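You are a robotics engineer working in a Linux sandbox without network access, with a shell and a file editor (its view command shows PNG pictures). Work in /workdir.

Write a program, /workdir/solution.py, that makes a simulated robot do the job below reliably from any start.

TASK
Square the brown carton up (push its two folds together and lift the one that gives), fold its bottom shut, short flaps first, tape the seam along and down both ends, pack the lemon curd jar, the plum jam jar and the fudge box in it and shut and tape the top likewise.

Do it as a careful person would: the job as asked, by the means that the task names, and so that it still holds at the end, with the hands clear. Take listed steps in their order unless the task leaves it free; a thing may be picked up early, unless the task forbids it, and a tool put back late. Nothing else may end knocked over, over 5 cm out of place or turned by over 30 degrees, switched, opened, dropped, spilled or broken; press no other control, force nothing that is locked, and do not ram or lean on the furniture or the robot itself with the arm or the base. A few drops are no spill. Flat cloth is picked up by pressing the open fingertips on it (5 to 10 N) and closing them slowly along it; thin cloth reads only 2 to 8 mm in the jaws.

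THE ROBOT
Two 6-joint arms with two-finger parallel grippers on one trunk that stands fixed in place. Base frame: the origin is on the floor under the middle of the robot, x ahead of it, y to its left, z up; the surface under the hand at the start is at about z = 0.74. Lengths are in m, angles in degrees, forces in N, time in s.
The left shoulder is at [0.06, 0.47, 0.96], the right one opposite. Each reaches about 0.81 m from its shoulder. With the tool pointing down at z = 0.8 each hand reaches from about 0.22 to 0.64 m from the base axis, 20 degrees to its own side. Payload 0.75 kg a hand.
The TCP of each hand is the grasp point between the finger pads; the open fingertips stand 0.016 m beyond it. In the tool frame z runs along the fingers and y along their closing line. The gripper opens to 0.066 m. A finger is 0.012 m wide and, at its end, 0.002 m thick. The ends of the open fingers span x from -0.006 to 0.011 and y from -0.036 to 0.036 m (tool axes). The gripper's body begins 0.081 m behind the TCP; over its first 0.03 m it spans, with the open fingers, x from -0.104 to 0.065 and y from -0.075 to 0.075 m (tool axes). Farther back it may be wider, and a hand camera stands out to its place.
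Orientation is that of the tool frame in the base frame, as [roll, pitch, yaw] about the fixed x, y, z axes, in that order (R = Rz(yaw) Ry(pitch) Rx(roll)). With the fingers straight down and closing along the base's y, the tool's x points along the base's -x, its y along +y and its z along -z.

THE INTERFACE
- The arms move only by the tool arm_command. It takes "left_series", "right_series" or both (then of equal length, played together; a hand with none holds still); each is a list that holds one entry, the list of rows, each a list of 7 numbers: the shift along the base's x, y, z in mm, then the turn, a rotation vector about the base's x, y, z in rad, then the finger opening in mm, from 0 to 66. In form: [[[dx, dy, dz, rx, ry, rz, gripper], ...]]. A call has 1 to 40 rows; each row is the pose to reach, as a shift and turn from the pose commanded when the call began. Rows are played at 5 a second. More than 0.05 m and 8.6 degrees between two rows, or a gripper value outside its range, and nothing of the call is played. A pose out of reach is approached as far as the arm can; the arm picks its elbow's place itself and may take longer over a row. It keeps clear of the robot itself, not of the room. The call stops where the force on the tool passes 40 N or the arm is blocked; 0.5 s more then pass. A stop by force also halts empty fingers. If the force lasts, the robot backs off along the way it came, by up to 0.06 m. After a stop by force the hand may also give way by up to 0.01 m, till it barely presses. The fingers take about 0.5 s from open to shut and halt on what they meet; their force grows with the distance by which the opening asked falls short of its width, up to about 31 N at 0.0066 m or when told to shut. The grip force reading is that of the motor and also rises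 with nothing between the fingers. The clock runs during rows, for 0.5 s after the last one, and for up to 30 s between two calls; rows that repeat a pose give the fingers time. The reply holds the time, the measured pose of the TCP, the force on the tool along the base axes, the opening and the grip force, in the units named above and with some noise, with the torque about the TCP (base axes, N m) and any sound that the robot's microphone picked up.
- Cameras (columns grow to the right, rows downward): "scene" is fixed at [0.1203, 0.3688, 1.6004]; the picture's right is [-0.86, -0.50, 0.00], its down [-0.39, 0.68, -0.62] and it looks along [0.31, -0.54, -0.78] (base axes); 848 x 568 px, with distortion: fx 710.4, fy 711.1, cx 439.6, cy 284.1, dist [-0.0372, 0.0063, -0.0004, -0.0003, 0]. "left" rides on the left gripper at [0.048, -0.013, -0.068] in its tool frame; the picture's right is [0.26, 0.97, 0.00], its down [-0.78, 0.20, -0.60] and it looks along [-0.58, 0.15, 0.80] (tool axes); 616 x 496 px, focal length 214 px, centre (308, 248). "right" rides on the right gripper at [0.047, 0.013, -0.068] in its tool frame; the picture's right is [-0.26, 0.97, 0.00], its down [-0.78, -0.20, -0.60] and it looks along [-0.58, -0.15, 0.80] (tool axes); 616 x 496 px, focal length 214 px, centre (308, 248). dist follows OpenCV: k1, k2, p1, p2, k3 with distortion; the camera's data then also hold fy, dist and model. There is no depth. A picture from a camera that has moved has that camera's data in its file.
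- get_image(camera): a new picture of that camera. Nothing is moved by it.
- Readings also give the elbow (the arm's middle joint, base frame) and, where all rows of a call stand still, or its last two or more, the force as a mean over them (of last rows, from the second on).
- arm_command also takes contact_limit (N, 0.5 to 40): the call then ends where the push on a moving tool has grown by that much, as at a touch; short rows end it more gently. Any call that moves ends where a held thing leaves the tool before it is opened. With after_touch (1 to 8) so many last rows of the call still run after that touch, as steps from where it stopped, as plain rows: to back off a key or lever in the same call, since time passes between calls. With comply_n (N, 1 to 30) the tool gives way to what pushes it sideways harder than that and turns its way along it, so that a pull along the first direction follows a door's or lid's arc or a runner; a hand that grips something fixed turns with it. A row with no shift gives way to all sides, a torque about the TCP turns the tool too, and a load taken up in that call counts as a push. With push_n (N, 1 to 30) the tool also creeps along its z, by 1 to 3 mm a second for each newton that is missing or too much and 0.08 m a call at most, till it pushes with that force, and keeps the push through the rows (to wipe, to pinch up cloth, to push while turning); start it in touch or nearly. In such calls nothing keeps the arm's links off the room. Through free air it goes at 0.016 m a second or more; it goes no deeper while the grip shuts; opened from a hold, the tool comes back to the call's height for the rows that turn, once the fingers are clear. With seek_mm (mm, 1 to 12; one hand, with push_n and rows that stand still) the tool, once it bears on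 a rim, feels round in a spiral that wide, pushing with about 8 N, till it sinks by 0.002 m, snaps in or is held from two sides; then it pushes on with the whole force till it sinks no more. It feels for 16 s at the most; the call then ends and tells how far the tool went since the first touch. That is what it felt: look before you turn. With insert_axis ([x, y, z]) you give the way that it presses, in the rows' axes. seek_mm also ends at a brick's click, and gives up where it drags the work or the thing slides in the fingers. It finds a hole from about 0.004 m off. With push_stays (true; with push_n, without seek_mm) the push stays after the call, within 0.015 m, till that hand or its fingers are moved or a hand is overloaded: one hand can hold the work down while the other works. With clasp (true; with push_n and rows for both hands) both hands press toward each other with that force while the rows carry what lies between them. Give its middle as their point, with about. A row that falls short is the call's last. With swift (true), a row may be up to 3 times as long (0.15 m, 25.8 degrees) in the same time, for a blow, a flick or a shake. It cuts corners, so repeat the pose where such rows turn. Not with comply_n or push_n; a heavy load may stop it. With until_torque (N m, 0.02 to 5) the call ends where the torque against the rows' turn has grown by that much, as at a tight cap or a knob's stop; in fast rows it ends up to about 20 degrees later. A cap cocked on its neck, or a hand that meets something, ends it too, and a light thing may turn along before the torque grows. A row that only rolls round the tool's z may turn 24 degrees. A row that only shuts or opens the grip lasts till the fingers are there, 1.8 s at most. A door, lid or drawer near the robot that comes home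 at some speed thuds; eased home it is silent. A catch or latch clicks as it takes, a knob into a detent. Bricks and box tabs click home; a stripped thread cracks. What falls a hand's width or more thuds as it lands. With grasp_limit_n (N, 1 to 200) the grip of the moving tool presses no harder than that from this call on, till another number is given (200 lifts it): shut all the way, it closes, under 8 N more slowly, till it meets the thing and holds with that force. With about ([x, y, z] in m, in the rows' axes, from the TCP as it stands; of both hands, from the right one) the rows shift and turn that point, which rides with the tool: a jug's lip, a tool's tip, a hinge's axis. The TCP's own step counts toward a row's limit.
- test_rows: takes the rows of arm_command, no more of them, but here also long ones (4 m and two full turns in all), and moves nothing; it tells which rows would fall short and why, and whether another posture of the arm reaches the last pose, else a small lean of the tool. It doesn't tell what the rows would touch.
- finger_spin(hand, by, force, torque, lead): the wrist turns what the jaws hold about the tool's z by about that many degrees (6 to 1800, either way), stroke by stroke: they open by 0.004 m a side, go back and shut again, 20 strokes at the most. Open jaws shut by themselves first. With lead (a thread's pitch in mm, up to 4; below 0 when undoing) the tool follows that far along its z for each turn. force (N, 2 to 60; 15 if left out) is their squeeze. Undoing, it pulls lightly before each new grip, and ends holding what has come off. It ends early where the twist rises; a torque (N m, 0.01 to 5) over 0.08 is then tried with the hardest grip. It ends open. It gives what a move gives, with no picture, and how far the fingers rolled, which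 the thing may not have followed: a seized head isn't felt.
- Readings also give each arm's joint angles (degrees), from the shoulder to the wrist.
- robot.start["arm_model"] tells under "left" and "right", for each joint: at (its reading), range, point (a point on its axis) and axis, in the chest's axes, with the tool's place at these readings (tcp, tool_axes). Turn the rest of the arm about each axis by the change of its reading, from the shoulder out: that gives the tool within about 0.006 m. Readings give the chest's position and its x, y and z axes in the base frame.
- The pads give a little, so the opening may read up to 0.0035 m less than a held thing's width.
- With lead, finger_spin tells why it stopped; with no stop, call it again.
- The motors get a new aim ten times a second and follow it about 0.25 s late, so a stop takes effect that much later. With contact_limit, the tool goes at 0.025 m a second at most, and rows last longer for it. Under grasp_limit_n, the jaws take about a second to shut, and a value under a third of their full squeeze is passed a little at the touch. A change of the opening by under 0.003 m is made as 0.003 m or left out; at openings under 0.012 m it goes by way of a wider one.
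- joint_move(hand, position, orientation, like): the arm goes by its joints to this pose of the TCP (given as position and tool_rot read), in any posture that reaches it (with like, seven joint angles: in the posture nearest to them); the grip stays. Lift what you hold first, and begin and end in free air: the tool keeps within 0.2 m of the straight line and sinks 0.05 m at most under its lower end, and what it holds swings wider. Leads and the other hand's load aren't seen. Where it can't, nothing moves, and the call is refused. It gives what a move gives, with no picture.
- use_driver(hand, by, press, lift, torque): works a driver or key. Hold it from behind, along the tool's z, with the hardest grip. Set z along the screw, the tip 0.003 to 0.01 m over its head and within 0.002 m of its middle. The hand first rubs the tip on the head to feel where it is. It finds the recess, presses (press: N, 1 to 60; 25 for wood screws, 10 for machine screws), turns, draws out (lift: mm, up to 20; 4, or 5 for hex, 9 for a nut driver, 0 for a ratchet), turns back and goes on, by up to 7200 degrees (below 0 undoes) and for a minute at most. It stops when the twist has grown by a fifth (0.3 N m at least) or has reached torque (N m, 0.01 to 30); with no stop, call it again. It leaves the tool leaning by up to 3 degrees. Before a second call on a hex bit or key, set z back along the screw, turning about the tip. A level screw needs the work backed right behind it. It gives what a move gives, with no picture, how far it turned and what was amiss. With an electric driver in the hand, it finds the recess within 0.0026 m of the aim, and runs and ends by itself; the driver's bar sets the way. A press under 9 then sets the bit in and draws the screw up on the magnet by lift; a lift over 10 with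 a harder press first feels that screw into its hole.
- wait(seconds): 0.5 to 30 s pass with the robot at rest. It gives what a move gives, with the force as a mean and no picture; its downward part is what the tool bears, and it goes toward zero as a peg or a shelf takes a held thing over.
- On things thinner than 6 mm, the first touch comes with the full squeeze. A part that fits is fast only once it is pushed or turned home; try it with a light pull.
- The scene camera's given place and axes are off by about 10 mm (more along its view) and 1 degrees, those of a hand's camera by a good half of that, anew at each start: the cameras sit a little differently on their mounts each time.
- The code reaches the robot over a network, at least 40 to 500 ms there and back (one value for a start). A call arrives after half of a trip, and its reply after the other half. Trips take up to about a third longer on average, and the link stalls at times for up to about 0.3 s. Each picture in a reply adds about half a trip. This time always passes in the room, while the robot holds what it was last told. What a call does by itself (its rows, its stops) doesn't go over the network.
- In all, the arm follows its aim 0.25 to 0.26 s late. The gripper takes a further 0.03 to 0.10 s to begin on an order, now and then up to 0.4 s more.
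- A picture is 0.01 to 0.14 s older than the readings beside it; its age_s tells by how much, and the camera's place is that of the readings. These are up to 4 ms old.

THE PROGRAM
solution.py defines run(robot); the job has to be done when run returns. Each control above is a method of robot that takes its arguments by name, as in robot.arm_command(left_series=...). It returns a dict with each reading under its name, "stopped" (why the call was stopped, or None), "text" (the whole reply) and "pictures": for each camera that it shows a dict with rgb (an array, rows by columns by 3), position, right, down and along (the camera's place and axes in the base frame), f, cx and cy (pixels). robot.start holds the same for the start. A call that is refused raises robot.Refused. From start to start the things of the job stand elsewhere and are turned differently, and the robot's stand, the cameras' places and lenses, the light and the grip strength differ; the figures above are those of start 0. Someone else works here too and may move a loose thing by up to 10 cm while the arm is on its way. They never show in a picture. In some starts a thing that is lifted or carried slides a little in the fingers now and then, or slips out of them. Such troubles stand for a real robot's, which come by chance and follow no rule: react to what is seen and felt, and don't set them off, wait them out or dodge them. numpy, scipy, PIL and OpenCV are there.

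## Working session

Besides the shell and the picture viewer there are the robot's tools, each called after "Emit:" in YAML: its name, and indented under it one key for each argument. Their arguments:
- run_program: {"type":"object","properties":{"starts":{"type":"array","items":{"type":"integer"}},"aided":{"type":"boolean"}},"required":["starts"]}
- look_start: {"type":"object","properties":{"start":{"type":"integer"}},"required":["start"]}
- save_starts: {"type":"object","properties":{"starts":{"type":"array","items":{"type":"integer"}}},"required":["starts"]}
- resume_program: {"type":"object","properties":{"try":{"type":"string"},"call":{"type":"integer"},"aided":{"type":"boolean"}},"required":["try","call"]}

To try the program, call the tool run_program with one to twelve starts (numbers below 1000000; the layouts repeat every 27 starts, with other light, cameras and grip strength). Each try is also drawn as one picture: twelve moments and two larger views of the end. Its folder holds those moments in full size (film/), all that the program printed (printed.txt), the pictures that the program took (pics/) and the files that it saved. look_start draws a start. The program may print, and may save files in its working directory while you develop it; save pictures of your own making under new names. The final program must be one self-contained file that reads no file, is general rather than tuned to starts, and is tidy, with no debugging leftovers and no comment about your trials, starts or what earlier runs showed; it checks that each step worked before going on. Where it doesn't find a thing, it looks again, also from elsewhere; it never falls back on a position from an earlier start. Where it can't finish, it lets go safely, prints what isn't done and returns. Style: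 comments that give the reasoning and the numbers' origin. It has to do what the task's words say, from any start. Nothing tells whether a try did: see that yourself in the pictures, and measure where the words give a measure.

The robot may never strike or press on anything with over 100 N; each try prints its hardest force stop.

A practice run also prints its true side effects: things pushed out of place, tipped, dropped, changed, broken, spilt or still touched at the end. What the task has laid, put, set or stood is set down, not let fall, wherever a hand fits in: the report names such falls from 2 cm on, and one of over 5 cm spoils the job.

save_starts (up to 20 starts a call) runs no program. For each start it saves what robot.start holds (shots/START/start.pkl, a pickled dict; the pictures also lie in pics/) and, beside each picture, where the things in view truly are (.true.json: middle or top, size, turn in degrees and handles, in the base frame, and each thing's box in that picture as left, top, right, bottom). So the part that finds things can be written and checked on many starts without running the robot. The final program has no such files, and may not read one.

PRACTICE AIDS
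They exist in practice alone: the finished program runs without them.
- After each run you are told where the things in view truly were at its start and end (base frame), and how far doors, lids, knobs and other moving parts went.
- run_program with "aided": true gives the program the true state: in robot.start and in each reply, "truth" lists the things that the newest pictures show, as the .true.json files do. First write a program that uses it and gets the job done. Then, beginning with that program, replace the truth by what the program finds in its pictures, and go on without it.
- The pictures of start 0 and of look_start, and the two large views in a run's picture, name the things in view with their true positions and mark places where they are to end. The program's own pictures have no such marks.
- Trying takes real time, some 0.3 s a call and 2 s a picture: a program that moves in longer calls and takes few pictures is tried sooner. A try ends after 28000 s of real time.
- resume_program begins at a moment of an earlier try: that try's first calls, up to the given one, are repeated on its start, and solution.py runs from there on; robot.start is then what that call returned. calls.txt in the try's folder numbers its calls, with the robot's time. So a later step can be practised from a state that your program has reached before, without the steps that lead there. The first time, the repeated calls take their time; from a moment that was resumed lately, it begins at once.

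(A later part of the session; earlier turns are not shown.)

```bash
cd /workdir && cat src/c_things.py src/d_fit.py src/e_shapes.py
```

```text
# ---------------------------------------------------------------- the things

# The carton, from hinge to hinge, and the height of its upper long hinges when it stands on its
# top flaps or on its taped bottom. The short flaps hinge one thickness of card lower.
LENGTH, WIDTH, WALL, FLAP, CARD = 0.21, 0.15, 0.096, 0.075, 0.0035
BOTTOM_UP, UPRIGHT = 0.9125, 0.837
SHORT_MOMENT, LONG_MOMENT = 0.14, 0.22    # N m to fold a flap, from the wrists' readings
# Each good's place in the carton for the TCP, along and across, and how far the tool is tipped.
PACKING = {"fudge box": (-0.046, 0, 26), "lemon curd jar": (-0.006, 0.034, 0),
           "plum jam jar": (-0.006, -0.034, 0)}
FUDGE_GRIP = 10    # N: the card box bears about 25 N, less than the fingers' full squeeze
# The gun's axes: x from handle to roller, z up as it lies on the table, from its middle.
GUN_GRIP, ROLLER = np.array([-0.05, -0.0174, -0.004]), np.array([0.141, -0.05, 0])
GUN_WEIGHT, PAD_STIFFNESS = 5, 14    # N, and N m/rad with which the pads resist its twisting


class Thing:
    """A rigid thing: where its middle is and how it is turned."""

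    def __init__(self, centre, axes, size=(0, 0, 0)):
        self.size = np.array(size, float)
        self.move_to(centre, axes)

    def move_to(self, centre, axes):
        """`axes` is a rotation matrix, or the yaw of a thing that is level."""
        self.centre = np.array(centre, float)
        self.axes = about(Z, axes) if np.isscalar(axes) else axes
        self.yaw = yaw_of(self.axes[:, 0])
        self.u, self.n = heading(self.yaw), heading(self.yaw + 90)

    def carry(self, before, pose):
        """Where a pose goes when it rides along from the thing `before` to this one."""
        turn = self.axes @ before.axes.T
        return self.centre + turn @ (pose[0] - before.centre), turn @ pose[1]


class Good(Thing):
    @property
    def round(self):
        return self.size[0] == self.size[1]

    @property
    def width(self):
        return self.size[1]

    @property
    def top(self):
        return self.centre[2] + self.size[2] / 2

    def closing_yaws(self):
        return range(0, 360, 15) if self.round else (self.yaw + 90, self.yaw - 90)

    def turn_from(self, other):
        return 0 if self.round else wrap(self.yaw - other.yaw, 180)


class Carton(Thing):
    def distance(self, place):
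        """How far a place on the table is from the flat blank."""
        local = self.axes.T @ (level(place) - level(self.centre)) - WIDTH / 2 * X
        return np.linalg.norm(np.maximum(np.abs(local) - ((LENGTH + WIDTH) / 2, WALL / 2 + FLAP, 0), 0))



# ---------------------------------------------------------------- fitting shapes to pictures

# How much a pixel looks like a thing, from 0 to 1, given r = log(red / green) and
# y = log(green / blue) less those of the table. The things' own (r, y) are noted beside them.
COLOURS = {
    "card": lambda r, y: np.where((r > 0.36) | (r < -0.1) | (y > 3 * np.abs(r) + 0.12) | (y < r - 0.15),
                                  np.nan, (r + y / 2 - 0.1) / 0.2),    # 0.19, 0.25; the rest may hide it
    "tape": lambda r, y: np.minimum((r + y / 4 - 0.28) / 0.22, y / 0.3),                    # 0.40, 0.85
    "gun": lambda r, y: (r + y / 4 - 0.22) / 0.2,                                           # tape, or red
    "red": lambda r, y: (r - y / 2 - 0.25) / 0.3,                                           # 1.05, 0.10
    "gold": lambda r, y: np.minimum((y - 2.3 * np.abs(r)) / 0.3, (y - 0.15) / 0.4),         # 0.22, 0.90
    "teal": lambda r, y: (-r - 0.04) / 0.14,                                                # -0.23, 0.02
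}
NEAR = 0.01    # shapes are cut off this far in front of the lens


class View:
    """A hand camera's picture, with the pose that the hand was read to have."""

    def __init__(self, hand, picture, pose, mount, white):
        self.hand, self.read, self.mount = hand, pose, mount
        self.pose = pose
        self.focal, self.middle = picture["f"], np.array([picture["cx"], picture["cy"]]) - 0.5
        self.rgb = picture["rgb"].astype(np.float32)
        log = np.log(cv2.GaussianBlur(self.rgb, (0, 0), 0.8) + 4) - np.log(white + 4).astype(np.float32)
        self.r, self.y, self.light = log[..., 0] - log[..., 1], log[..., 1] - log[..., 2], np.exp(log[..., 0])
        self.fields = {}

    def field(self, colour):
        """How much each pixel has a colour. It is NaN on the dark grey robot, which may hide a
        thing, and wherever it is too dark to tell."""
        if colour not in self.fields:
            grey = np.hypot(self.r, self.y) < 0.25
            self.fields[colour] = np.where(self.light < np.where(grey, 0.36, 0.12), np.nan,
                                           np.clip(COLOURS[colour](self.r, self.y), 0, 1)).astype(np.float32)
        return self.fields[colour]

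    def camera(self):
        p, R = self.pose
        return p + R @ self.mount[0], R @ self.mount[1]

    def local(self, points):
        eye, axes = self.camera()
        return (points - eye) @ axes

    def pixels(self, local):
        return self.middle + self.focal * local[:, :2] / np.maximum(local[:, 2:], NEAR)

    def at_height(self, pixel, z):
        """The point at this height that a pixel shows; or None."""
        eye, axes = self.camera()
        ray = axes @ np.r_[(pixel - self.middle) / self.focal, 1]
        return eye + ray * (z - eye[2]) / ray[2] if ray[2] < -0.1 else None

    @staticmethod
    def sample(image, pixels):
        return cv2.remap(image, pixels.astype(np.float32), None, cv2.INTER_LINEAR, borderValue=(np.nan,) * 3)

    def outline(self, parts, shown):
        """Points on the outline of convex parts, where it belongs to the first `shown` of them:
        each as a mix of all their corners, and with its outward direction in the picture."""
        corners = self.local(np.vstack(parts))
        every, covered = np.eye(len(corners)), np.zeros(self.rgb.shape[:2], np.float32)
        mixes, normals, first = [every[:0]], [np.zeros((0, 2))], 0
        for number, part in enumerate(parts):
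            mix, first = every[first:first + len(part)], first + len(part)
            depth = mix @ corners[:, 2]
            i, j = np.nonzero((depth > NEAR)[:, None] & (depth <= NEAR))
            cut = ((depth[i] - NEAR) / (depth[i] - depth[j]))[:, None]
            mix = np.vstack([mix[depth > NEAR], (1 - cut) * mix[i] + cut * mix[j]])
            if len(mix) < 3:
                continue
            pixels = self.pixels(mix @ corners)
            hull = cv2.convexHull(pixels.astype(np.float32), returnPoints=False)[:, 0]
            cv2.fillConvexPoly(covered, np.round(16 * pixels[hull]).astype(np.int32), 1, shift=4)
            for a, b in zip(hull, np.roll(hull, -1)) if number < shown else ():
                # A point every 3 mm or so, and closer on what is right before the lens.
                step = np.clip(0.04 * (mix[[a, b]] @ corners[:, 2]).max(), 0.001, 0.003)
                count = int(np.linalg.norm((mix[b] - mix[a]) @ corners) / step) + 1
                mixes.append(mix[a] + ((np.arange(count) + 0.5) / count)[:, None] * (mix[b] - mix[a]))
                normals.append(np.tile(unit((pixels[b] - pixels[a])[::-1] * (1, -1)), (count, 1)))
        mixes, normals = np.vstack(mixes), np.vstack(normals)
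        if not len(mixes):
            return mixes, normals
        pixels = self.pixels(mixes @ corners)
        outer = (self.sample(covered, pixels[:, None] + np.array([[2.0], [4.0]]) * normals[:, None]) < 0.5).all(axis=1)
        return mixes[outer], normals[outer]

    def edges(self, colour, pixels, normals, reach):
        """How far along its normal from each pixel the colour ends, if within reach; else NaN.
        Also tells where both sides of the pixel can be seen at all."""
        window = int(np.clip(reach / 4, 2, 6))
        steps = np.arange(-reach - window - 1, reach + window + 2)
        line = pixels[:, None] + steps[:, None] * normals[:, None]
        runs = sliding_window_view(self.sample(self.field(colour), line), window, axis=1).mean(axis=2)
        drop = runs[:, :2 * reach + 1] - runs[:, -2 * reach - 1:]
        offsets = np.arange(-reach, reach + 1)
        best = (np.nan_to_num(drop) - 0.3 * np.abs(offsets) / reach).argmax(axis=1)
        rows = np.arange(len(best))
        # The colour scales are not linear, so the exact place is where the raw picture is steepest.
        steep = np.nan_to_num(np.diff(self.sample(self.rgb, line), axis=1) ** 2).sum(axis=2) + 1
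        around = np.arange(-2, 2)
        weight = steep[rows[:, None], (best + window + 1)[:, None] + around]
        place = offsets[best] + weight @ (around + 0.5) / weight.sum(axis=1)
        return np.where(np.nan_to_num(drop[rows, best]) > 0.35, place, np.nan), np.isfinite(drop[:, reach])


def fit(shape, guess, spread, views, colour, slack, reach=60, shown=99):
    """Fits a shape to the outline that it has in some views, together with the hands' errors.

    `shape(values)` gives convex parts as arrays of corners. `spread` says how far each value may
    be from its guess. `slack(view)` is a matrix whose columns are the likely ways, as shift and
    turn, in which the hand may be off the view's pose; that pose is moved by the fit.
    Returns the values and, for each view, how many points of the outline were confirmed and how
    many were in plain sight.
    """
    guess, spread = np.array(guess, float), np.array(spread, float)
    slacks, starts = [slack(view) for view in views], [view.pose for view in views]
    ends = np.cumsum([len(guess)] + [s.shape[1] for s in slacks])
    state, tally = np.zeros(ends[-1]), []    # in units of the spreads
    for reach in [max(3, int(reach * 0.7 ** max(0, i - 1))) for i in range(12)]:
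        values = guess + spread * state[:ends[0]]
        parts = shape(values)
        corners = np.vstack(parts)
        moves = np.array([(np.vstack(shape(values + 0.01 * change)) - corners) / 0.01 for change in np.diag(spread)])
        rows, misses, noises, tally = [], [], [], []
        for i, view in enumerate(views):
            mixes, normals = view.outline(parts, shown)
            tally.append((0, 0))
            if not len(mixes):
                continue
            points = mixes @ corners
            local = view.local(points)
            miss, plain = view.edges(colour, view.pixels(local), normals, reach)
            found = np.isfinite(miss)
            close = np.nan_to_num(np.abs(miss), nan=99) < 2 + 0.001 * view.focal / local[:, 2]
            tally[i] = close.sum(), (close | plain).sum()
            # How the point moves along its normal in the picture when it moves in the room.
            slope = np.c_[normals, -(normals * local[:, :2]).sum(axis=1) / local[:, 2]] * view.focal / local[:, 2:]
            slope = slope @ view.camera()[1].T
            row = np.zeros((len(points), ends[-1]))
            row[:, :ends[0]] = ((mixes @ moves.reshape(len(guess), len(corners), 3)) * slope).sum(axis=2).T
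            row[:, ends[i]:ends[i + 1]] = -np.c_[slope, np.cross(points - view.pose[0], slope)] @ slacks[i]
            # Half a pixel and half a millimetre, but as if an outline held only 20 such findings,
            # since neighbouring points share their faults.
            noise = (0.5 + 0.0005 * view.focal / local[:, 2]) * np.sqrt(max(1, found.sum() / 20))
            rows, misses, noises = rows + [row[found]], misses + [miss[found]], noises + [noise[found]]
        if not rows:
            break
        rows, misses, noises = np.vstack(rows), np.concatenate(misses), np.concatenate(noises)
        step = np.zeros_like(state)
        for share in (2, 1, 0.5, 0.3, 0.2):    # points that do not follow the others lose their say
            weight = 1 / (noises ** 2 + reach ** 2 / 10) / (1 + ((misses - rows @ step) / (1 + share * reach)) ** 2) ** 2
            step = np.linalg.solve(rows.T * weight @ rows + np.eye(len(state)), rows.T * weight @ misses - state)
        state += step
        for i, view in enumerate(views):
            off = slacks[i] @ state[ends[i]:ends[i + 1]]
            view.pose = starts[i][0] + off[:3], from_vector(off[3:]) @ starts[i][1]
    return guess + spread * state[:ends[0]], np.array(tally), (state, rows.T * weight @ rows + np.eye(len(state)), ends, slacks) if len(rows) else None


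# ---------------------------------------------------------------- the things' shapes

CORNERS = np.array([(x, y, z) for x in (-0.5, 0.5) for y in (-0.5, 0.5) for z in (-0.5, 0.5)])


def block(middle, *edges):
    return middle + CORNERS @ np.array(edges)


def drum(middle, radius, length):
    """An upright cylinder."""
    ring = np.array([heading(yaw) for yaw in range(0, 360, 15)]) * radius
    return np.vstack([middle + ring + end * length * Z for end in (-0.5, 0.5)])


def placed(parts, centre, axes):
    return [centre + part @ axes.T for part in parts]


def carton_parts(angle, upper, lower, G=(0.0, 0.003, 0.076, 0.076)):
    """Four walls and eight flaps, about the walls' middle. `angle` is that between a long and a
    short wall. The flaps' angles, inward, are given for the right, far, left and near side."""
    parts, slant = [], heading(angle)
    for side, (along, length, reach, half) in enumerate(
            [(X, LENGTH, -WIDTH * slant, WALL / 2), (slant, WIDTH, LENGTH * X, WALL / 2 - CARD),
             (-X, LENGTH, WIDTH * slant, WALL / 2), (-slant, WIDTH, -LENGTH * X, WALL / 2 - CARD)]):
        out = np.array([along[1], -along[0], 0])
        middle = (reach + CARD * out) / 2
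        parts.append(block(middle, length * along, CARD * out, 2 * half * Z))
        for up, fold in ((Z, upper[side]), (-Z, lower[side])):
            way, face = up * cosd(fold) - out * sind(fold), out * cosd(fold) + up * sind(fold)
            parts.append(block(middle + half * up + G[2 + side % 2] / 2 * way, (length - 2 * G[side % 2]) * along, CARD * face, G[2 + side % 2] * way))
    return parts


OPEN, CREASED, SHUT, SPREAD = (0, 0, 0, 0), (0, 94, 0, 94), (90, 94, 90, 94), (-55, 0, -55, 0)
# For each state of the carton: how it is turned from standing, its walls' angle, and its upper
# and lower flaps' angles.
STATES = {"flat": (about(X, 90), 2, OPEN, OPEN), "lying": (about(X, 90), 88, OPEN, OPEN),
          "bottom up": (np.eye(3), 90, OPEN, OPEN), "creased": (np.eye(3), 90, CREASED, OPEN),
          "taped": (np.eye(3), 90, SHUT, OPEN), "on end": (about(Y, -90), 90, SHUT, OPEN),
          "upright": (np.eye(3), 90, OPEN, SHUT), "spread": (np.eye(3), 90, SPREAD, SHUT),
          "half shut": (np.eye(3), 90, (-55, 94, -55, 85), SHUT), "shut": (np.eye(3), 90, SHUT, SHUT)}


def carton_shape(state, *G):
    """As a function of x, y, yaw, the walls' angle and the upper flaps' angles."""
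    def shape(values):
        x, y, yaw, angle, *upper = values
        turn = about(Z, yaw) @ STATES[state][0] @ about(Z, 90 - angle if state == "on end" else 0)
        parts = placed(carton_parts(angle, upper, STATES[state][3], *G), 0, turn)
        return placed(parts, np.array([x, y, TABLE - min(part[:, 2].min() for part in parts)]), np.eye(3))
    return shape
```

```bash
cd /workdir && sed -n 1,400p src/g_job.py
```

```text
# ---------------------------------------------------------------- the job

CLEAR = 0.99    # fingertips at this height pass over the carton with its flaps up (0.99 bottom up)
# Out of the other arm's way, with the fingers down.
REST = {hand: (np.array([0.30, 0.42 * side, 1.04]), frame(-Z, Y), 66) for hand, side in SIDE.items()}
# Where it stands while both hands crease the bottom's short flaps.
CREASING_PLACE = np.array([0.41, -0.08, 0])
# Where it stands for taping and packing. With the seam at this yaw the right arm stays short
# of its full stretch and of its straight wrist all along the strip.
WORK_PLACE, WORK_YAW = np.array([0.39, -0.08, 0]), -22


def hand_outline():
    """Points on the open gripper, in tool axes: fingers, their rail, the camera and its mount."""
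    points = []
    for z, x, y in ((0.016, 0.011, 0.036), (-0.015, 0.019, 0.049), (-0.045, 0.027, 0.062),
                    (-0.065, 0.027, 0.075)):
        points += [(a * x, b * y, z) for a in (-1, 0, 1) for b in (-1, 1)]
    for x, z in ((0.06, -0.065), (-0.06, -0.09), (-0.115, -0.09), (-0.115, -0.13)):
        points += [(x, y, z) for y in (-0.03, 0, 0.03)]
    return np.array(points)


def clearance(pose, others):
    """How far the gripper stays from the table, the leaflet and the other goods."""
    points = pose[0] + hand_outline() @ pose[1].T
    gaps = [points[6:, 2].min() - TABLE]
    for other in others:
        local = np.abs((points - other.centre) @ other.axes) - other.size / 2
        gaps.append(np.linalg.norm(np.maximum(local, 0), axis=1).min())
    return min(gaps)


class Job:
    def __init__(self, robot):
        self.arms = Arms(robot)
        self.eyes = Eyes(self.arms)

    # ------------------------------------------------------------ the goods

    def best_grip(self, hand, good, others, tilts=range(-70, 71, 10)):
        """The grip that has the most room and the least tilt; or None.

        The fingers close level, across the fudge box or the jar, and take it near its top so
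        that the hand stays high in the carton. Tilting about the closing line adds reach.
        """
        best = None
        for yaw in good.closing_yaws():
            for tilt in tilts:
                R = about(heading(yaw), tilt) @ frame(-Z, heading(yaw))
                pose = level(good.centre, good.top - 0.008 - 0.00015 * abs(tilt)), R
                margin = comfort(hand, pose, raised(pose, 0.05), raised(pose, 0.1))
                if margin < 6:
                    continue
                room = clearance(pose, others)
                score = (2000 * min(room, 0.025) + 4 * min(margin, 12) - abs(tilt)
                         - abs(inverse(hand, *pose)[6]) / 20)
                if room > 0.004 and (best is None or score > best[0]):
                    best = score, pose

    def best_put(self, hand, good, pose, place, others):
        """How a good that is held by this grip had best stand at a place; or None. It is turned
        as suits this arm and, after the left hand, the right one that takes it next."""
        choices = []
        for yaw in range(0, 360, 15):
            there = Good(level(place, good.centre[2]), yaw, good.size)
            goal = there.carry(good, pose)
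            margin = comfort(hand, goal, raised(goal, 0.05), raised(goal, 0.1))
            if margin >= 8 and clearance(goal, others) > 0.004:
                wrist = np.abs(inverse(hand, *goal) - inverse(hand, *pose))[4:].sum()
                choices.append((wrist / 30 - min(margin, 15), yaw, there))
        for _, _, there in sorted(choices):
            if hand == "right" or self.best_grip("right", there, others, range(-40, 41, 10)):
                return there
            if good.round:
                break
        return None

    def pick(self, hand, name, pose):
        """Takes a good and lifts it over the others. Returns the pose that the hand took it in."""
        arms, good = self.arms, self.eyes.goods[name]
        grip = pose[0] - good.centre
        arms.swing(**{hand: (*raised(pose, 0.1), 66)})
        seen = self.eyes.good(name, hand)
        if np.linalg.norm(seen.centre - good.centre) > 0.03:
            raise Trouble(f"the {name} is not where it was")
        R = about(Z, seen.turn_from(good)) @ pose[1]
        arms.go(0.1, **{hand: (seen.centre + grip + 0.04 * Z, R)})
        seen = self.eyes.good(name, hand)
        pose = seen.centre + grip, about(Z, seen.turn_from(good)) @ pose[1]
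        arms.settle(**{hand: raised(pose, 0.035)})
        arms.shift(0.08, **{hand: -0.035 * Z})
        arms.settle(1, **{hand: pose})
        arms.grip(hand, 200 if seen.round else FUDGE_GRIP)
        if abs(arms.width(hand) - 1000 * seen.width) > 7:
            raise Trouble(f"the fingers missed the {name}")
        pose = arms.pose(hand)
        arms.shift(0.1, **{hand: 0.1 * Z})
        return pose

    def put(self, hand, pose):
        """Sets down what the hand holds, from above this pose, and lifts the hand clear."""
        arms = self.arms
        arms.go(0.12, **{hand: raised(pose, 0.02)})
        arms.settle(1, **{hand: raised(pose, 0.02)})
        arms.shift(0.04, **{hand: -0.026 * Z})
        arms.release(hand)
        arms.shift(0.12, **{hand: 0.1 * Z})

    def move_good(self, hand, name, pose, there):
        """Carries a good to a free place on the table."""
        self.make_way(hand)
        pose = self.pick(hand, name, pose)
        goal = there.carry(self.eyes.goods[name], pose)
        self.arms.swing(**{hand: raised(goal, 0.1)})
        self.put(hand, goal)
        self.eyes.goods[name] = there
        self.eyes.good(name, hand)

    def draw_nearer(self, name):
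        """Draws the fudge box toward the robot under the left fingertips' pads."""
        arms, good = self.arms, self.eyes.goods[name]
        ahead = unit(level(good.centre - shoulder("left")))
        top = level(good.centre, good.top)
        R = max((slanted(about(Z, yaw) @ ahead, dip, True) for yaw in range(-40, 41, 10) for dip in (45, 55)),
                key=lambda R: comfort("left", (top, R), (top + 0.1 * Z, R), (top - 0.08 * X, R)))
        self.make_way("left")
        arms.swing(left=(*touching("left", top + 0.1 * Z, R, EDGE), 25))
        good = self.eyes.good(name, "left")
        top = level(good.centre, good.top)
        arms.go(0.1, left=touching("left", top + 0.02 * Z, R, EDGE))
        arms.go(0.05, left=[touching("left", top - way * X, R, EDGE, -5 * Z) for way in (0, 0.08)])
        arms.shift(left=0.12 * Z)
        good.move_to(good.centre - 0.08 * X, good.axes)
        self.eyes.good(name, "left")

    def others(self, name):
        return [good for key, good in self.eyes.goods.items() if key != name]

    def handover_places(self, name):
        """Free places beside the carton, the nearest to the right arm first. The table reaches
        0.04 m past x = 0.33 and y = 0.085, and as far left as any good has stood."""
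        places = [np.array([x, y, 0]) for x in np.arange(0.33, 0.5, 0.02)
                  for y in np.arange(max(0.085, self.leftmost - 0.01), -0.08, -0.02)]
        free = [place for place in places if self.eyes.carton.distance(place) > 0.055
                and all(np.linalg.norm(level(other.centre) - place) > 0.1 for other in self.others(name))]
        return sorted(free, key=lambda place: np.linalg.norm(place - shoulder("right")))

    def plan_move(self, name, store):
        """The hand, the grip and the place for a good's next move toward the store; or None."""
        good, others = self.eyes.goods[name], self.others(name)
        for hand, places in (("right", [store]), ("left", self.handover_places(name))):
            pose = self.best_grip(hand, good, others)
            for place in places if pose else ():
                there = self.best_put(hand, good, pose, place, others)
                if there:
                    return hand, name, pose, there
        return None

    def clear_goods(self):
        """Stands the goods beyond the gun, where the right hand can take them from above."""
        goods = self.eyes.goods
        self.leftmost = max(good.centre[1] for good in goods.values())
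        beyond = self.eyes.gun.centre[1] - 0.2
        stores = [np.array([x, beyond - y, 0]) for x, y in ((0.36, 0.11), (0.47, 0), (0.36, 0))]
        for _ in range(10):
            waiting = sorted((name for name in goods if goods[name].centre[1] > beyond + 0.1),
                             key=lambda name: np.linalg.norm(goods[name].centre - shoulder("right")))
            if not waiting:
                return
            plan = next(filter(None, (self.plan_move(name, stores[3 - len(waiting)]) for name in waiting)), None)
            if plan:
                self.move_good(*plan)
            elif "fudge box" in waiting:
                self.draw_nearer("fudge box")
            else:
                break
        raise Trouble("no hand can take the " + " or the ".join(waiting))

    def make_way(self, hand):
        """Takes the other hand to its own side."""
        other = "left" if hand == "right" else "right"
        if self.arms.aim(other)[0][1] * SIDE[other] < 0.35:
            self.arms.swing(**{other: REST[other]})

    # ------------------------------------------------------------ squaring

    def slide_flat(self):
        """Slides the flat carton under the right fingertips' pads, which grip it better than
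        the table does, to where it is squared: lying across, with both folds in reach, the left
        one on the table and the right one 0.14 m from the gun's roll, which the hand needs."""
        arms, eyes = self.arms, self.eyes
        place = np.array([0.40, max(-0.035, eyes.gun.centre[1] + 0.475), 0])
        for _ in range(4):
            flat = eyes.carton
            turn = wrap(-90 - flat.yaw)
            if np.linalg.norm(level(flat.centre) - place) < 0.02 and abs(turn) < 8:
                return
            self.make_way("right")
            # The middle of the whole flat blank lies half a short wall right of its lower wall's.
            start = level(flat.centre + WIDTH / 2 * flat.u, TABLE + 0.011)
            goal = level(place - WIDTH / 2 * Y, start[2])
            R = max((slanted(heading(yaw), 90 - GRIPPING, True) for yaw in range(0, 360, 15)), key=lambda R: comfort(
                "right", (start, R), (start + 0.14 * Z, R), (goal + 0.14 * Z, about(Z, turn) @ R)))
            arms.swing(right=(*touching("right", start + 0.12 * Z, R, PAD), 66))
            arms.go(0.12, right=touching("right", start + 0.015 * Z, R, PAD))
            arms.go(0.05, right=touching("right", start, R, PAD, -7 * Z))
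            # It leaves the gun's side before it turns much.
            drag = 3 * unit(goal - start)
            arms.go(0.08, 20, right=[touching("right", start + f * (goal - start), about(Z, f * f * turn) @ R,
                                              PAD, f * drag - 7 * Z) for f in (0.25, 0.5, 0.75, 1)])
            p, R = arms.pose("right")
            arms.go(0.1, right=[(p, R), (p + 0.14 * Z, R)])
            flat.move_to(place, -90)
            eyes.flat("right")
        raise Trouble("the flat carton does not come to where it can be squared")

    def square_up(self, opening=11):
        """Pushes the two folds together, lifts the right one and takes it well past square,
        since card springs back to about two thirds of the angle that it was folded to.

        The push opens the blank only if it acts within a millimetre or two of both folds' inner
        corners, 0.0035 and 0.009 m above the table. No arm here is that exact, so the table sets
        the heights: the shut left fingertips rest on it, and so does the lower right one, while
        the upper one pushes from a height that the `opening` gives.
        """
        arms, eyes = self.arms, self.eyes

        def stop(point, force=0 * Z):
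            return (*touching("left", point, frame(eyes.carton.u * sind(38) - Z * cosd(38), -Z), TIP, force), 0)

        def pusher(point, force=0 * Z, gap=opening, lean=38):
            """The pose that has the upper right fingertip's outer edge at a point."""
            R = frame(-eyes.carton.u * sind(lean) - Z * cosd(lean), Z)
            return (*touching("right", point, R, TIP + (gap / 2000 + 0.002) * Y, force), gap)

        def beside_folds():
            flat = eyes.carton
            middle = level(flat.centre, TABLE + 0.0012)
            return flat.u, middle - (LENGTH / 2 + 0.014) * flat.u, middle + (LENGTH / 2 + WIDTH + 0.014) * flat.u

        u, left, right = beside_folds()
        arms.swing(left=stop(left + 0.1 * Z), right=pusher(right + 0.1 * Z, gap=0))
        eyes.flat("left", "right")
        u, left, right = beside_folds()
        right += 0.0012 * Z
        arms.go(0.12, left=stop(left + 0.02 * Z), right=pusher(right + 0.02 * Z, gap=0))
        arms.go(0.04, left=stop(left, -5 * Z), right=pusher(right, -4 * Z, 0))
        for hand, pose in (("left", stop(left)), ("right", pusher(right, gap=0))):
            arms.correct(hand, (pose[0][2] - arms.pose(hand)[0][2]) * Z)

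        # The shut right fingertips slide the blank against the left ones, keeping off the table.
        right, lead = level(right, TABLE + 0.009), 0.004
        for way, push in ((0, 0), (0.012, 0), (0.025, 2)):
            for _ in range(4):
                arms.go(0.04, right=raised(pusher(right - way * u, -push * u, 0), lead))
                miss = right[2] - arms.point("right", TIP + 0.002 * Y)[2]
                if abs(miss) < 0.0015:
                    break
                lead += 1.5 * miss
        left, right = arms.point("left", TIP), level(arms.point("right", TIP + 0.002 * Y), right[2])
        hinge = level(right - WIDTH * u, TABLE + CARD)
        arms.go(0.04, hold=3, right=pusher(right, -2 * u - 4 * Z))

        def arc(angle):
            return hinge + WIDTH * (u * cosd(angle) + Z * sind(angle))

        def pushing(*steps, press=0):
            arms.go(0.05, left=[stop(left, push * u - 3 * Z) for _, push in steps],
                    right=[pusher(arc(angle), push * unit(left - arc(angle)) - press * Z) for angle, push in steps])
            return np.linalg.norm(arms.point("left", TIP) - arms.point("right", TIP))

        # The blank gives at 10 to 20 N; below that it only tips up whole. Opened by 30 degrees,
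        # its folds are 0.012 m nearer each other.
        span = pushing((2, 16), press=3)
        if not any(pushing((10, push), (20, push), (30, push - 4)) < span - 0.006 for push in (18, 26)):
            raise Trouble("the flat carton does not open")
        # The push that holds the fold on the fingertip falls as the carton opens.
        pushing((45, 6), (60, 5), (75, 4), (86, 3))

        def astride(angle, push, press, height=0.0):
            """The right fingertips either side of the fold: one presses the carton onto the table,
            so that it does not slide, and the other one pushes its wall over."""
            return pusher(arc(angle) - 0.026 * u + (CARD + 0.001 + height) * Z, -push * u - press * Z,
                          40, 38 - 0.4 * max(0, angle - 90))
        arms.go(0.05, left=stop(left, 2 * u - 2 * Z), right=[astride(86, 2, 0, 0.004), astride(86, 2, 7)])
        arms.go(0.12, left=[stop(left + away) for away in
                            (0.01 * Z - 0.02 * u, 0.1 * Z - 0.04 * u, 0.22 * Z - 0.15 * u)])
        arms.go(0.07, right=[astride(angle, 2, 8) for angle in (95, 105, 115, 125)])
        # The walls stop at 135 degrees, and the fingertips then stay behind their arc.
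        for angle in (132, 139, 146):
            arms.go(0.07, right=astride(angle, 1, 8))
            if arms.pose("right")[0][2] > astride(angle, 0, 0)[0][2] + 0.008:
                break
        arms.go(0.07, right=[astride(angle, 0, 0, height) for angle, height in
                             ((130, 0.005), (120, 0.005), (105, 0.01), (90, 0.02), (80, 0.04), (70, 0.1))])

    # ------------------------------------------------------------ turning it over

    def quarter_turn(self, state, half, take, put, turn, rolls, opening):
        """Clasps the carton between the fingertips of both hands, turns it about the line between
        them and sets it down.

        `take` is a function of the seen carton that gives the point midway between the hands and
        that line, pointing left; `put` holds both for the end. `rolls` says how far each camera
        starts turned from straight up, and `opening` is that of the right fingers.
        """
        arms, squeeze = self.arms, 8

        def clasp(point, axis, half, force=0.0, f=0.0):
            left, right = (about(axis, roll + f * turn) @ Z for roll in rolls)
            # The left hand dips, or its shoulder would reach its limit.
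            tools = {"left": (-axis * cosd(8) - Z * sind(8), left, 0),
                     "right": (axis * cosd(GRIPPING) + right * sind(GRIPPING), right, opening)}
            return {hand: (*touching(hand, point + SIDE[hand] * half * axis, frame(z, np.cross(z, camera)), PAD,
                                     -SIDE[hand] * force * axis), gap) for hand, (z, camera, gap) in tools.items()}

        point, axis = take(self.eyes.carton)
        if arms.aim("left")[0][2] > 0.93:
            arms.swing(**clasp(level(point, 1.0), axis, half + 0.07))
        arms.go(0.15, **clasp(point + 0.03 * Z, axis, half + 0.07))
        point, axis = take(self.eyes.box(state, "left", "right"))
        arms.go(0.08, **together([clasp(point, axis, half + gap) for gap in (0.03, 0)]))
        arms.go(0.05, **clasp(point, axis, half, squeeze))
        half = (arms.point("left", PAD) - arms.point("right", PAD)) @ axis / 2
        arms.go(0.06, **clasp(point + 0.035 * Z, axis, half, squeeze))
        self.eyes.check_lifted(state)

        def turned(f, height, half=half, force=squeeze):
            """The edge that the carton turns over stays at this height above the table."""
            z = TABLE + height + (point[2] - TABLE) * cosd(90 * f) + (put[0][2] - TABLE) * sind(90 * f)
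            spin = about(Z, f * wrap(yaw_of(put[1]) - yaw_of(axis)))
            return clasp(level(point + f * (put[0] - point), z), spin @ axis, half, force, f)
        arms.go(0.1, **together([turned(f, 0.035) for f in np.linspace(0, 1, 13)]))
        self.eyes.check_lifted(state)
        arms.go(0.04, **turned(1, -0.006))
        arms.go(0.06, **together([turned(1, 0, half, 0), turned(1, 0.01, half + 0.05, 0)]))

    def stand_bottom_up(self):
        """A quarter turn by the end walls brings the flaps that face the robot to the top. The
        right fingertips start one above the other, so that the open carton cannot shear. They
        take it 0.02 m above its middle and 0.025 m toward those flaps, so that the gripper's
        rail clears the table before, and the camera's mount after."""
        def take(box):
            return level(box.centre, TABLE + (WIDTH + CARD) / 2 + 0.02) - 0.025 * box.n, -box.u
        put = level(CREASING_PLACE + 0.02 * X, BOTTOM_UP - WALL / 2 + 0.025), Y
        self.quarter_turn("lying", LENGTH / 2 + CARD, take, put, 90, (-180, -90), 56)
        self.arms.rise(CLEAR)
        self.eyes.carton.move_to(CREASING_PLACE, -90)

    def stand_upright(self):
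        """Two quarter turns by the long walls. The taped carton is too stiff for two fingertips
        of one hand to bear at once, so it hangs between two points, which give little hold against
        turning. They lie 0.02 m from its centre of mass (0.06 m from the taped face), on the side
        that goes up: its own weight then turns it the way the hands roll."""
        u, n = heading(WORK_YAW), heading(WORK_YAW + 90)
        half, on_end = WIDTH / 2 + CARD, TABLE + (LENGTH + CARD) / 2

        def first(box):
            return level(box.centre + 0.02 * box.u, BOTTOM_UP - 0.058), box.n

        def second(box):
            return level(box.centre + (0.08 - WALL / 2) * box.u, on_end), box.n
        put = level(WORK_PLACE - 0.022 * u, on_end + 0.02), n
        self.quarter_turn("taped", half, first, put, -90, (-70, -70), 0)
        self.eyes.carton.move_to(WORK_PLACE - (0.08 - WALL / 2) * u, WORK_YAW)
        self.quarter_turn("on end", half, second, (level(WORK_PLACE, TABLE + 0.082), n), -90, (-70, -70), 0)
        self.arms.rise(CLEAR)
        self.eyes.carton.move_to(WORK_PLACE, WORK_YAW)

    # ------------------------------------------------------------ the flaps

    def creasing(self, hand, top, inward, s, height, opening=66, push=0.0, press=0.0):
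        """The inner fingertip at s from a short flap's hinge, the other one behind it. The tool
        leans along the hinge as far as the arm needs to reach."""
        box = self.eyes.carton
        R = frame(-Z + 0.18 * inward + (0.15 if top == BOTTOM_UP else 0.55) * box.n, -box.u)
        point = level(box.centre, top - CARD + height) + (s - LENGTH / 2) * inward
        tip = TIP + Y * np.sign(R[:, 1] @ inward) * opening / 2000
        return (*touching(hand, point, R, tip, push * inward - press * Z), opening)

    @staticmethod
    def fold_arc(moment, angles=(0, 20, 45, 70, 90), radii=(0.056,) * 5):
        """Places (s, height) and forces (push, press) of a fingertip that folds a flap."""
        return [(r * sind(a), r * cosd(a) + 0.002, (moment / r * min(1, a / 20) + 1) * cosd(a),
                 (moment / r + 2) * sind(a)) for a, r in zip(angles, radii)]

    def crease(self, top, ends, holding=None):
        """Folds short flaps down and pinches them against their walls, so that they stay shut
        by themselves: a long flap jams on one that has sprung back by more than 9 degrees.

        `ends` gives each creasing hand's way into the carton. `holding(s, height, push, press)`
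        is the left hand's pose where it folds the other flap just level and keeps it there.
        """
        arms = self.arms

        def poses(s, height, push=0.0, press=0.0, opening=66):
            return {hand: self.creasing(hand, top, inward, s, height, opening, push, press)
                    for hand, inward in ends.items()}
```

```bash
cd /workdir && sed -n 400,746p src/g_job.py
```

```text
                    for hand, inward in ends.items()}

        way = [(-0.025, 0.055, 0, 0)] + self.fold_arc(SHORT_MOMENT, radii=(0.055,) * 3 + (0.052, 0.045))
        arms.go(0.07, **together([dict(poses(*step), **({"left": holding(*step)} if holding else {}))
                                  for step in way]))
        arms.go(0.06, **poses(0.042, -0.028, press=6, opening=60))
        for s, opening in ((0.03, 40), (0.02, 26), (0.014, 19), (0.01, 14)):
            arms.go(0.03, hold=1, **poses(s, -0.028, press=6, opening=opening))
        arms.go(0.08, **poses(0.04, -0.022, press=4, opening=60))
        arms.go(0.15, **together([poses(0.04, 0.04), poses(-0.03, 0.11)]))

    def crease_bottom(self):
        arms = self.arms

        def ends():
            return {hand: side * self.eyes.carton.u for hand, side in SIDE.items()}
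        arms.swing(**{h: self.creasing(h, BOTTOM_UP, inward, -0.04, 0.11) for h, inward in ends().items()})
        self.eyes.box("bottom up", "left", "right")
        self.crease(BOTTOM_UP, ends())
        self.eyes.box("creased", "left", "right")

    def turn_to_work_place(self):
        """The right hand takes the near long flap and turns the carton by it."""
        arms = self.arms

        def way():
            box = self.eyes.carton
            turn = wrap(WORK_YAW + 3 - box.yaw, 180)    # the soft wrist leaves it 3 degrees short
            return [(level(box.centre + f * (WORK_PLACE - box.centre), BOTTOM_UP + 0.023)
                     - about(Z, f * turn) @ box.n * (WIDTH + CARD) / 2, about(Z, f * turn) @ frame(-Z, -box.n))
                    for f in np.linspace(0, 1, 10)]
        arms.swing(left=(np.array([0.38, 0.15, 1.05]), slanted(-Y, 40, True)),
                   right=(*raised(way()[0], 0.085), 50))
        self.eyes.box("creased", "right")
        arms.go(0.1, right=way()[0])
        arms.grip("right")
        arms.go(0.1, 30, right=way())
        arms.release("right", 30)
        arms.shift(right=0.09 * Z)
        self.eyes.carton.move_to(WORK_PLACE, WORK_YAW)

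    def across(self, top, s, height, dip, push=0.0, press=0.0, yaw=0):
        """The left fingertips, side by side, at s from the left long flap's hinge. They stay on
        the near half of the carton, since the tape starts at the far end."""
        box = self.eyes.carton
        point = level(box.centre, top + height) + ((WIDTH + CARD) / 2 - s) * box.n - 0.04 * box.u
        R = slanted(about(Z, yaw) @ -box.n, dip, True)
        return (*touching("left", point, R, EDGE, -push * box.n - press * Z), 50 + yaw / 2)

    def on_seam(self, top, height=0.0, press=12):
        """One left fingertip on each long flap, and the camera looking along the seam."""
        return self.across(top, (WIDTH + CARD) / 2 + 0.004, height, 28, press=press, yaw=30)

    def straddling(self, top, along, s, height, push=0.0, press=0.0):
        """The right hand's upper fingertip at s from the right long flap's hinge. When that flap
        is shut, the lower one lies on the wall and backs the carton against the left hand."""
        box = self.eyes.carton
        point = level(box.centre, top + height) + (s - (WIDTH + CARD) / 2) * box.n + along * box.u
        R = frame(box.n * cosd(50) - Z * sind(50), box.n)
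        return (*touching("right", point, R, TIP + 0.033 * Y, push * box.n - press * Z), 66)

    def shut_long_flaps(self, top, along, lead_in, steady, let_go):
        """Folds the right long flap while the left hand steadies the carton. That hand then lets
        go, folds the left one and slides on over the seam, to keep both down.

        The steadying hand always pushes back as hard as the folding one pushes: where the
        carton gives way, the fingertip comes down too near the hinge to fold the flap.
        """
        arms = self.arms
        way = lead_in + self.fold_arc(LONG_MOMENT, radii=(0.058, 0.059, 0.061, 0.055, 0.05))
        arms.go(0.06, right=[self.straddling(top, along, *step) for step in way],
                left=[steady(step[2]) for step in way])
        let_go()
        arms.swing(left=self.across(top, lead_in[0][0] - 0.02, 0.1, 35))
        way = lead_in + self.fold_arc(LONG_MOMENT, radii=(0.058, 0.059, 0.061, 0.061, 0.058))
        arms.go(0.06, left=[self.across(top, s, height, 35, push, press) for s, height, push, press in way],
                right=[self.straddling(top, along, 0.05, 0.002, step[2], 7) for step in way])
        arms.go(0.08, left=[self.across(top, 0.058, 0.008, 28, press=3), self.on_seam(top, 0.008, 3),
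                            self.on_seam(top, 0.002)])
        arms.go(right=[self.straddling(top, along, 0.02, 0.03), self.straddling(top, along, -0.06, 0.11)])

    def shut_bottom(self):
        """The empty carton would tip under the right hand's push, so the left one first holds it
        by its own flap."""
        arms = self.arms

        def clamp(height):
            box = self.eyes.carton
            point = level(box.centre, BOTTOM_UP + 0.025 + height) + (WIDTH + CARD) / 2 * box.n
            return point - (0.04 + 0.4 * height) * box.u, frame(-Z + 0.6 * box.u, -box.n)

        def let_go():
            arms.release("left", 30)
            arms.go(left=[clamp(0.08), (clamp(0.09)[0] + 0.05 * self.eyes.carton.n, clamp(0)[1])])

        arms.swing(left=(*clamp(0.085), 50), right=self.straddling(BOTTOM_UP, -0.04, -0.06, 0.11))
        self.eyes.box("creased", "left", "right")
        arms.go(0.1, left=clamp(0))
        arms.grip("left")
        self.shut_long_flaps(BOTTOM_UP, -0.04, [(-0.03, 0.06, 0, 0)],
                             lambda push: loaded("left", *clamp(0), -push * self.eyes.carton.n), let_go)

    def spread_long_flaps(self):
        """Folds both long top flaps outward at once; they rest 55 degrees out, which lets the
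        gripper's camera and mount come down far enough to set the goods on the floor."""
        arms = self.arms

        def poses(s, height, push=0.0, press=0.0):
            box, out = self.eyes.carton, {}
            for hand, side in SIDE.items():
                R = frame(-Z + (0.45 * box.u - 0.55 * box.n if hand == "left" else 0.3 * box.n), box.n)
                point = level(box.centre, UPRIGHT + height) + (WIDTH / 2 + s) * side * box.n - 0.02 * box.u
                out[hand] = (*touching(hand, point, R, TIP - 0.033 * side * Y, push * side * box.n - press * Z), 66)
            return out
        arms.swing(**poses(-0.02, 0.14))
        self.eyes.box("upright", "left", "right")
        way = [(-0.02, 0.11), (-0.02, 0.055)] + self.fold_arc(LONG_MOMENT, (0, 20, 45, 70, 90, 105), (0.055,) * 6)
        way += [(0.055, 0.01), (0.04, 0.05), (0.03, 0.15)]
        arms.go(0.08, **together([poses(*step) for step in way]))
        self.eyes.box("spread", "left", "right")

    def shut_top(self):
        """The goods leave room to crease only the far short flap; the left hand keeps the near one
        down, one fingertip by its hinge, until the right long flap lies over both."""
        arms = self.arms

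        def holding(s, height, push=0.0, press=0.0):
            box = self.eyes.carton
            point = level(box.centre, UPRIGHT - CARD + height) + (1.2 * s - LENGTH / 2) * box.u + 0.035 * box.n
            return (*touching("left", point, slanted(-box.n, 70, True), EDGE - 0.024 * Y,
                              push * box.u - 1.5 * press * Z), 44)

        def let_go():
            arms.go(left=[holding(0.045, 0.04), holding(0.045, 0.14)])

        arms.swing(left=holding(-0.035, 0.14), right=self.creasing("right", UPRIGHT, -self.eyes.carton.u, -0.04, 0.14))
        self.eyes.box("spread", "left", "right")
        self.crease(UPRIGHT, {"right": -self.eyes.carton.u}, holding)
        arms.swing(right=self.straddling(UPRIGHT, 0.02, -0.1, 0.12))
        self.eyes.box("half shut", "right")
        held = arms.aim("left")
        self.shut_long_flaps(UPRIGHT, 0.02, [(-0.095, 0.025, 0, 0), (-0.045, 0.042, 2, 0)],
                             lambda push: held, let_go)

    # ------------------------------------------------------------ packing

    def pack(self, name):
        """Puts a good in its place in the carton, with the fingers closing along its length.

        The fudge box goes across the near end, tipped so that the gripper's rail stays inside
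        the flaps. The jars stand side by side next to it, short of the far flap's sweep.
        """
        arms, eyes = self.arms, self.eyes
        good = eyes.goods[name]
        pose = self.best_grip("right", good, self.others(name), [0])
        if not pose:
            raise Trouble(f"the right hand cannot take the {name} from above")
        self.make_way("right")
        depth = self.pick("right", name, pose)[0][2] - TABLE
        along, aside, tip = PACKING[name]

        def goal():
            box = eyes.carton
            R = about(box.n, tip) @ frame(-Z, -box.u)
            height = depth * cosd(tip) + good.width / 2 * sind(tip)
            return level(box.centre, TABLE + 2 * CARD + height) + along * box.u + aside * box.n, R
        arms.rise(CLEAR, ["right"])
        arms.swing(right=(level(goal()[0], CLEAR), goal()[1]))
        eyes.box("spread", "right")
        arms.go(0.1, right=raised(goal(), 0.11))
        arms.settle(right=raised(goal(), 0.11))
        arms.shift(0.08, right=-0.09 * Z)
        arms.shift(0.04, right=-0.024 * Z)
        arms.release("right", 1000 * good.width + 8)
        arms.go(0.1, right=[raised(goal(), 0.1), (level(goal()[0], CLEAR), frame(-Z, -eyes.carton.u), 66)])
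        eyes.check_packed(name)

    # ------------------------------------------------------------ the tape gun

    @staticmethod
    def gun_pose(gun, lean, skew):
        axes = about(Z, gun.yaw + skew)
        return gun.centre + gun.axes @ GUN_GRIP, axes @ frame(X * sind(lean) - Z * cosd(lean), -Y)

    def gun_way(self):
        """How far the tool leans toward the roller, and is turned off the handle's line.

        Lifted, the gun's weight turns it in the pads until it hangs 47 degrees from the fingers.
        So they lean as near to that as the wrist and the camera's mount (40 degrees) allow.
        """
        def score(way):
            pose = self.gun_pose(self.eyes.gun, *way)
            return min(comfort("right", pose, raised(pose, 0.04)), 12) + way[0] / 10 - abs(way[1]) / 3
        return max(((lean, skew) for lean in range(10, 41, 5) for skew in (0, -5, 5, -10, 10)), key=score)

    def over_gun(self, pose, height):
        """A pose above the gun, with the wrist on the same side of straight as for the grip."""
        def tipped(angle):
            return pose[0] + height * Z, about(self.eyes.gun.n, angle) @ pose[1]
        return tipped(max(range(0, 31, 5), key=lambda a: min(comfort("right", tipped(a)), 12) - a / 100))

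    def fetch_gun(self):
        """Takes the gun by the front of its handle."""
        arms, eyes = self.arms, self.eyes
        arms.swing(right=(*self.over_gun(self.gun_pose(eyes.gun, *self.gun_way()), 0.15), 56))
        eyes.gun_on_table()
        way = self.gun_way()
        arms.swing(right=raised(self.gun_pose(eyes.gun, *way), 0.04))
        eyes.gun_on_table()
        pose = self.gun_pose(eyes.gun, *way)
        arms.settle(right=raised(pose, 0.035))
        arms.shift(0.08, right=-0.035 * Z)
        arms.settle(1, right=pose)
        arms.grip("right")
        if not 17 < arms.width("right") < 28:
            raise Trouble("the fingers missed the gun's handle")
        self.error_at_gun = arms.error["right"]
        arms.go(0.1, right=raised(pose, 0.04))
        arms.swing(right=self.over_gun(pose, 0.28))
        eyes.gun_in_hand()

    def return_gun(self):
        """Lays the gun down as it was taken: the roller first, then the handle."""
        arms, eyes = self.arms, self.eyes
        pose, arms.error["right"] = self.gun_pose(eyes.gun, *self.gun_way()), self.error_at_gun
        arms.swing(right=swung("right", arms.aim("right"), yaw_of(pose[0] - shoulder("right"))))
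        arms.swing(right=self.over_gun(pose, 0.28))
        arms.swing(right=raised(pose, 0.04))
        arms.shift(0.04, right=-0.046 * Z)
        arms.release("right", 50)
        arms.shift(0.1, right=0.046 * Z)
        arms.swing(right=self.over_gun(pose, 0.15))
        eyes.gun_on_table()

    def rolling(self, top, along, height, lean, push=0.0, press=0.0, aside=0.0):
        """The pose that has the roller's axis at a place in the seam's plane and the handle
        leaning toward the robot, with the gun's weight and a force at the roller made up for."""
        box, (offset, turn) = self.eyes.carton, self.eyes.gun_grip
        roller = level(box.centre, top + height) + along * box.u + aside * box.n
        ahead = box.u * sind(lean) - Z * cosd(lean)
        axes = np.column_stack([ahead, np.cross(-box.n, ahead), -box.n])
        centre = roller - axes @ ROLLER
        R = axes @ turn.T
        p, force = centre - R @ offset, push * box.u - press * Z
        moment = np.cross(roller - p, force) + np.cross(centre - p, GUN_WEIGHT * Z)
        R = from_vector(box.n * (moment @ box.n) / PAD_STIFFNESS) @ R
        return loaded("right", p, R, force + GUN_WEIGHT * Z, moment)

    def roller(self, top):
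        """Where the roller's axis is: along the seam, aside of it and above it."""
        box, (offset, turn), (p, R) = self.eyes.carton, self.eyes.gun_grip, self.arms.pose("right")
        return box.axes.T @ (p + R @ (offset + turn @ ROLLER) - level(box.centre, top))

    def tape(self, top, state):
        """One strip: up the far wall, along the seam and down the near wall."""
        arms, eyes = self.arms, self.eyes
        radius = 0.0125
        wall, lead = (LENGTH + CARD) / 2 + radius, np.zeros(3)

        def roll(along, height, lean, push=0.0, press=0.0):
            """One step. The roller sits 0.2 m out on a soft wrist and trails its command by up
            to 0.02 m, so the next command makes up for that wherever it is free to move."""
            arms.go(0.04, right=self.rolling(top, along + lead[0] * (not push), height + lead[2] * (not press),
                                             lean, push, press, lead[1]))
            miss = ((along, 0, height) - self.roller(top)) * (not push, 1, not press)
            lead[:] += 0.7 * miss
            return np.abs(miss).max()

        def steer(*step):
            for _ in range(4):
                if roll(*step) < 0.004:
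                    break

        def correct(error):
            arms.correct("right", eyes.carton.axes @ error)

        arms.go(left=self.on_seam(top))
        # The gun is turned to its work out on the right, where it meets nothing.
        beside = self.rolling(top, 0.15, 0.03, 10, aside=-0.1)
        arms.swing(right=swung("right", beside, -10))
        arms.swing(right=beside)
        arms.go(0.1, right=self.rolling(top, 0.15, 0.01, 10))
        correct(eyes.roller(state, top, self.roller(top)))
        steer(wall + 0.015, 0, 10)
        correct(eyes.roller(state, top, self.roller(top)))
        steer(wall + 0.012, -0.052, 10)
        # The tape's end takes only under about 5 N; after that a light push keeps it laying.
        for height, push in ((-0.052, 3.5), (-0.04, 3.5), (-0.02, 1.5), (0, 1.5), (0.016, 1.5)):
            roll(wall, height, 10, -push)
        # Tape is not laid across a gap, so the roller lands just behind each edge.
        steer(LENGTH / 2 - 0.006, radius + 0.005, 15)
        for along, lean in ((LENGTH / 2 - 0.008, 15), (0.07, 20), (0.04, 25)):
            roll(along, radius, lean, 0, 4)
        correct(eyes.laid_tape(state, top, self.roller(top)))
        # The tape now holds the flaps, so the left hand can get off the seam.
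        arms.go(0.08, left=[self.on_seam(top, 0.02, 0), self.across(top, 0.02, 0.02, 28),
                            self.across(top, 0.02, 0, 28, press=14)])
        # At 58 degrees the gun's side plate clears the edge with the roller 0.06 m down the wall.
        for along, lean in ((0.01, 32), (-0.02, 40), (-0.05, 48), (-0.08, 56)):
            roll(along, radius, lean, 0, 4)
            if lean in (40, 56):
                correct(eyes.laid_tape(state, top, self.roller(top)))
        correct((radius - self.roller(top)[2]) * Z)
        roll(-0.1, radius, 58, 0, 3)
        roll(-wall, 0, 58, 0, 2)
        steer(-wall - 0.002, -0.008, 58)
        for height, push in ((-0.014, 1.5), (-0.028, 2.5), (-0.042, 2.5), (-0.055, 2.5)):
            roll(-wall, height, 58, push)
        # Tipping the gun toward the wall brings the blade onto the tape.
        arms.sounds.clear()
        for lean in (46, 40, 35, 30):
            roll(-wall, -0.055, lean, 1)
            if "snap" in arms.sounds:
                break
        arms.go(0.08, right=[self.rolling(top, -0.16, -0.02, 45), self.rolling(top, -0.19, 0.08, 45),
                             self.rolling(top, -0.05, 0.12, 30, aside=-0.2)])
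        arms.go(left=[self.across(top, 0.02, 0.04, 28), self.across(top, -0.05, 0.13, 30)])

    # ------------------------------------------------------------ the whole

    def work(self):
        arms, eyes = self.arms, self.eyes
        eyes.survey()
        self.clear_goods()
        self.slide_flat()
        self.square_up()
        eyes.box("lying", "left", "right")
        self.stand_bottom_up()
        self.crease_bottom()
        self.turn_to_work_place()
        self.shut_bottom()
        self.fetch_gun()
        self.tape(BOTTOM_UP + 0.002, "taped")
        self.return_gun()
        self.stand_upright()
        self.spread_long_flaps()
        for name in PACKING:
            self.pack(name)
        self.shut_top()
        self.fetch_gun()
        self.tape(UPRIGHT + 0.002, "shut")
        self.return_gun()
        arms.swing(**REST)


def run(robot):
    Job(robot).work()
```

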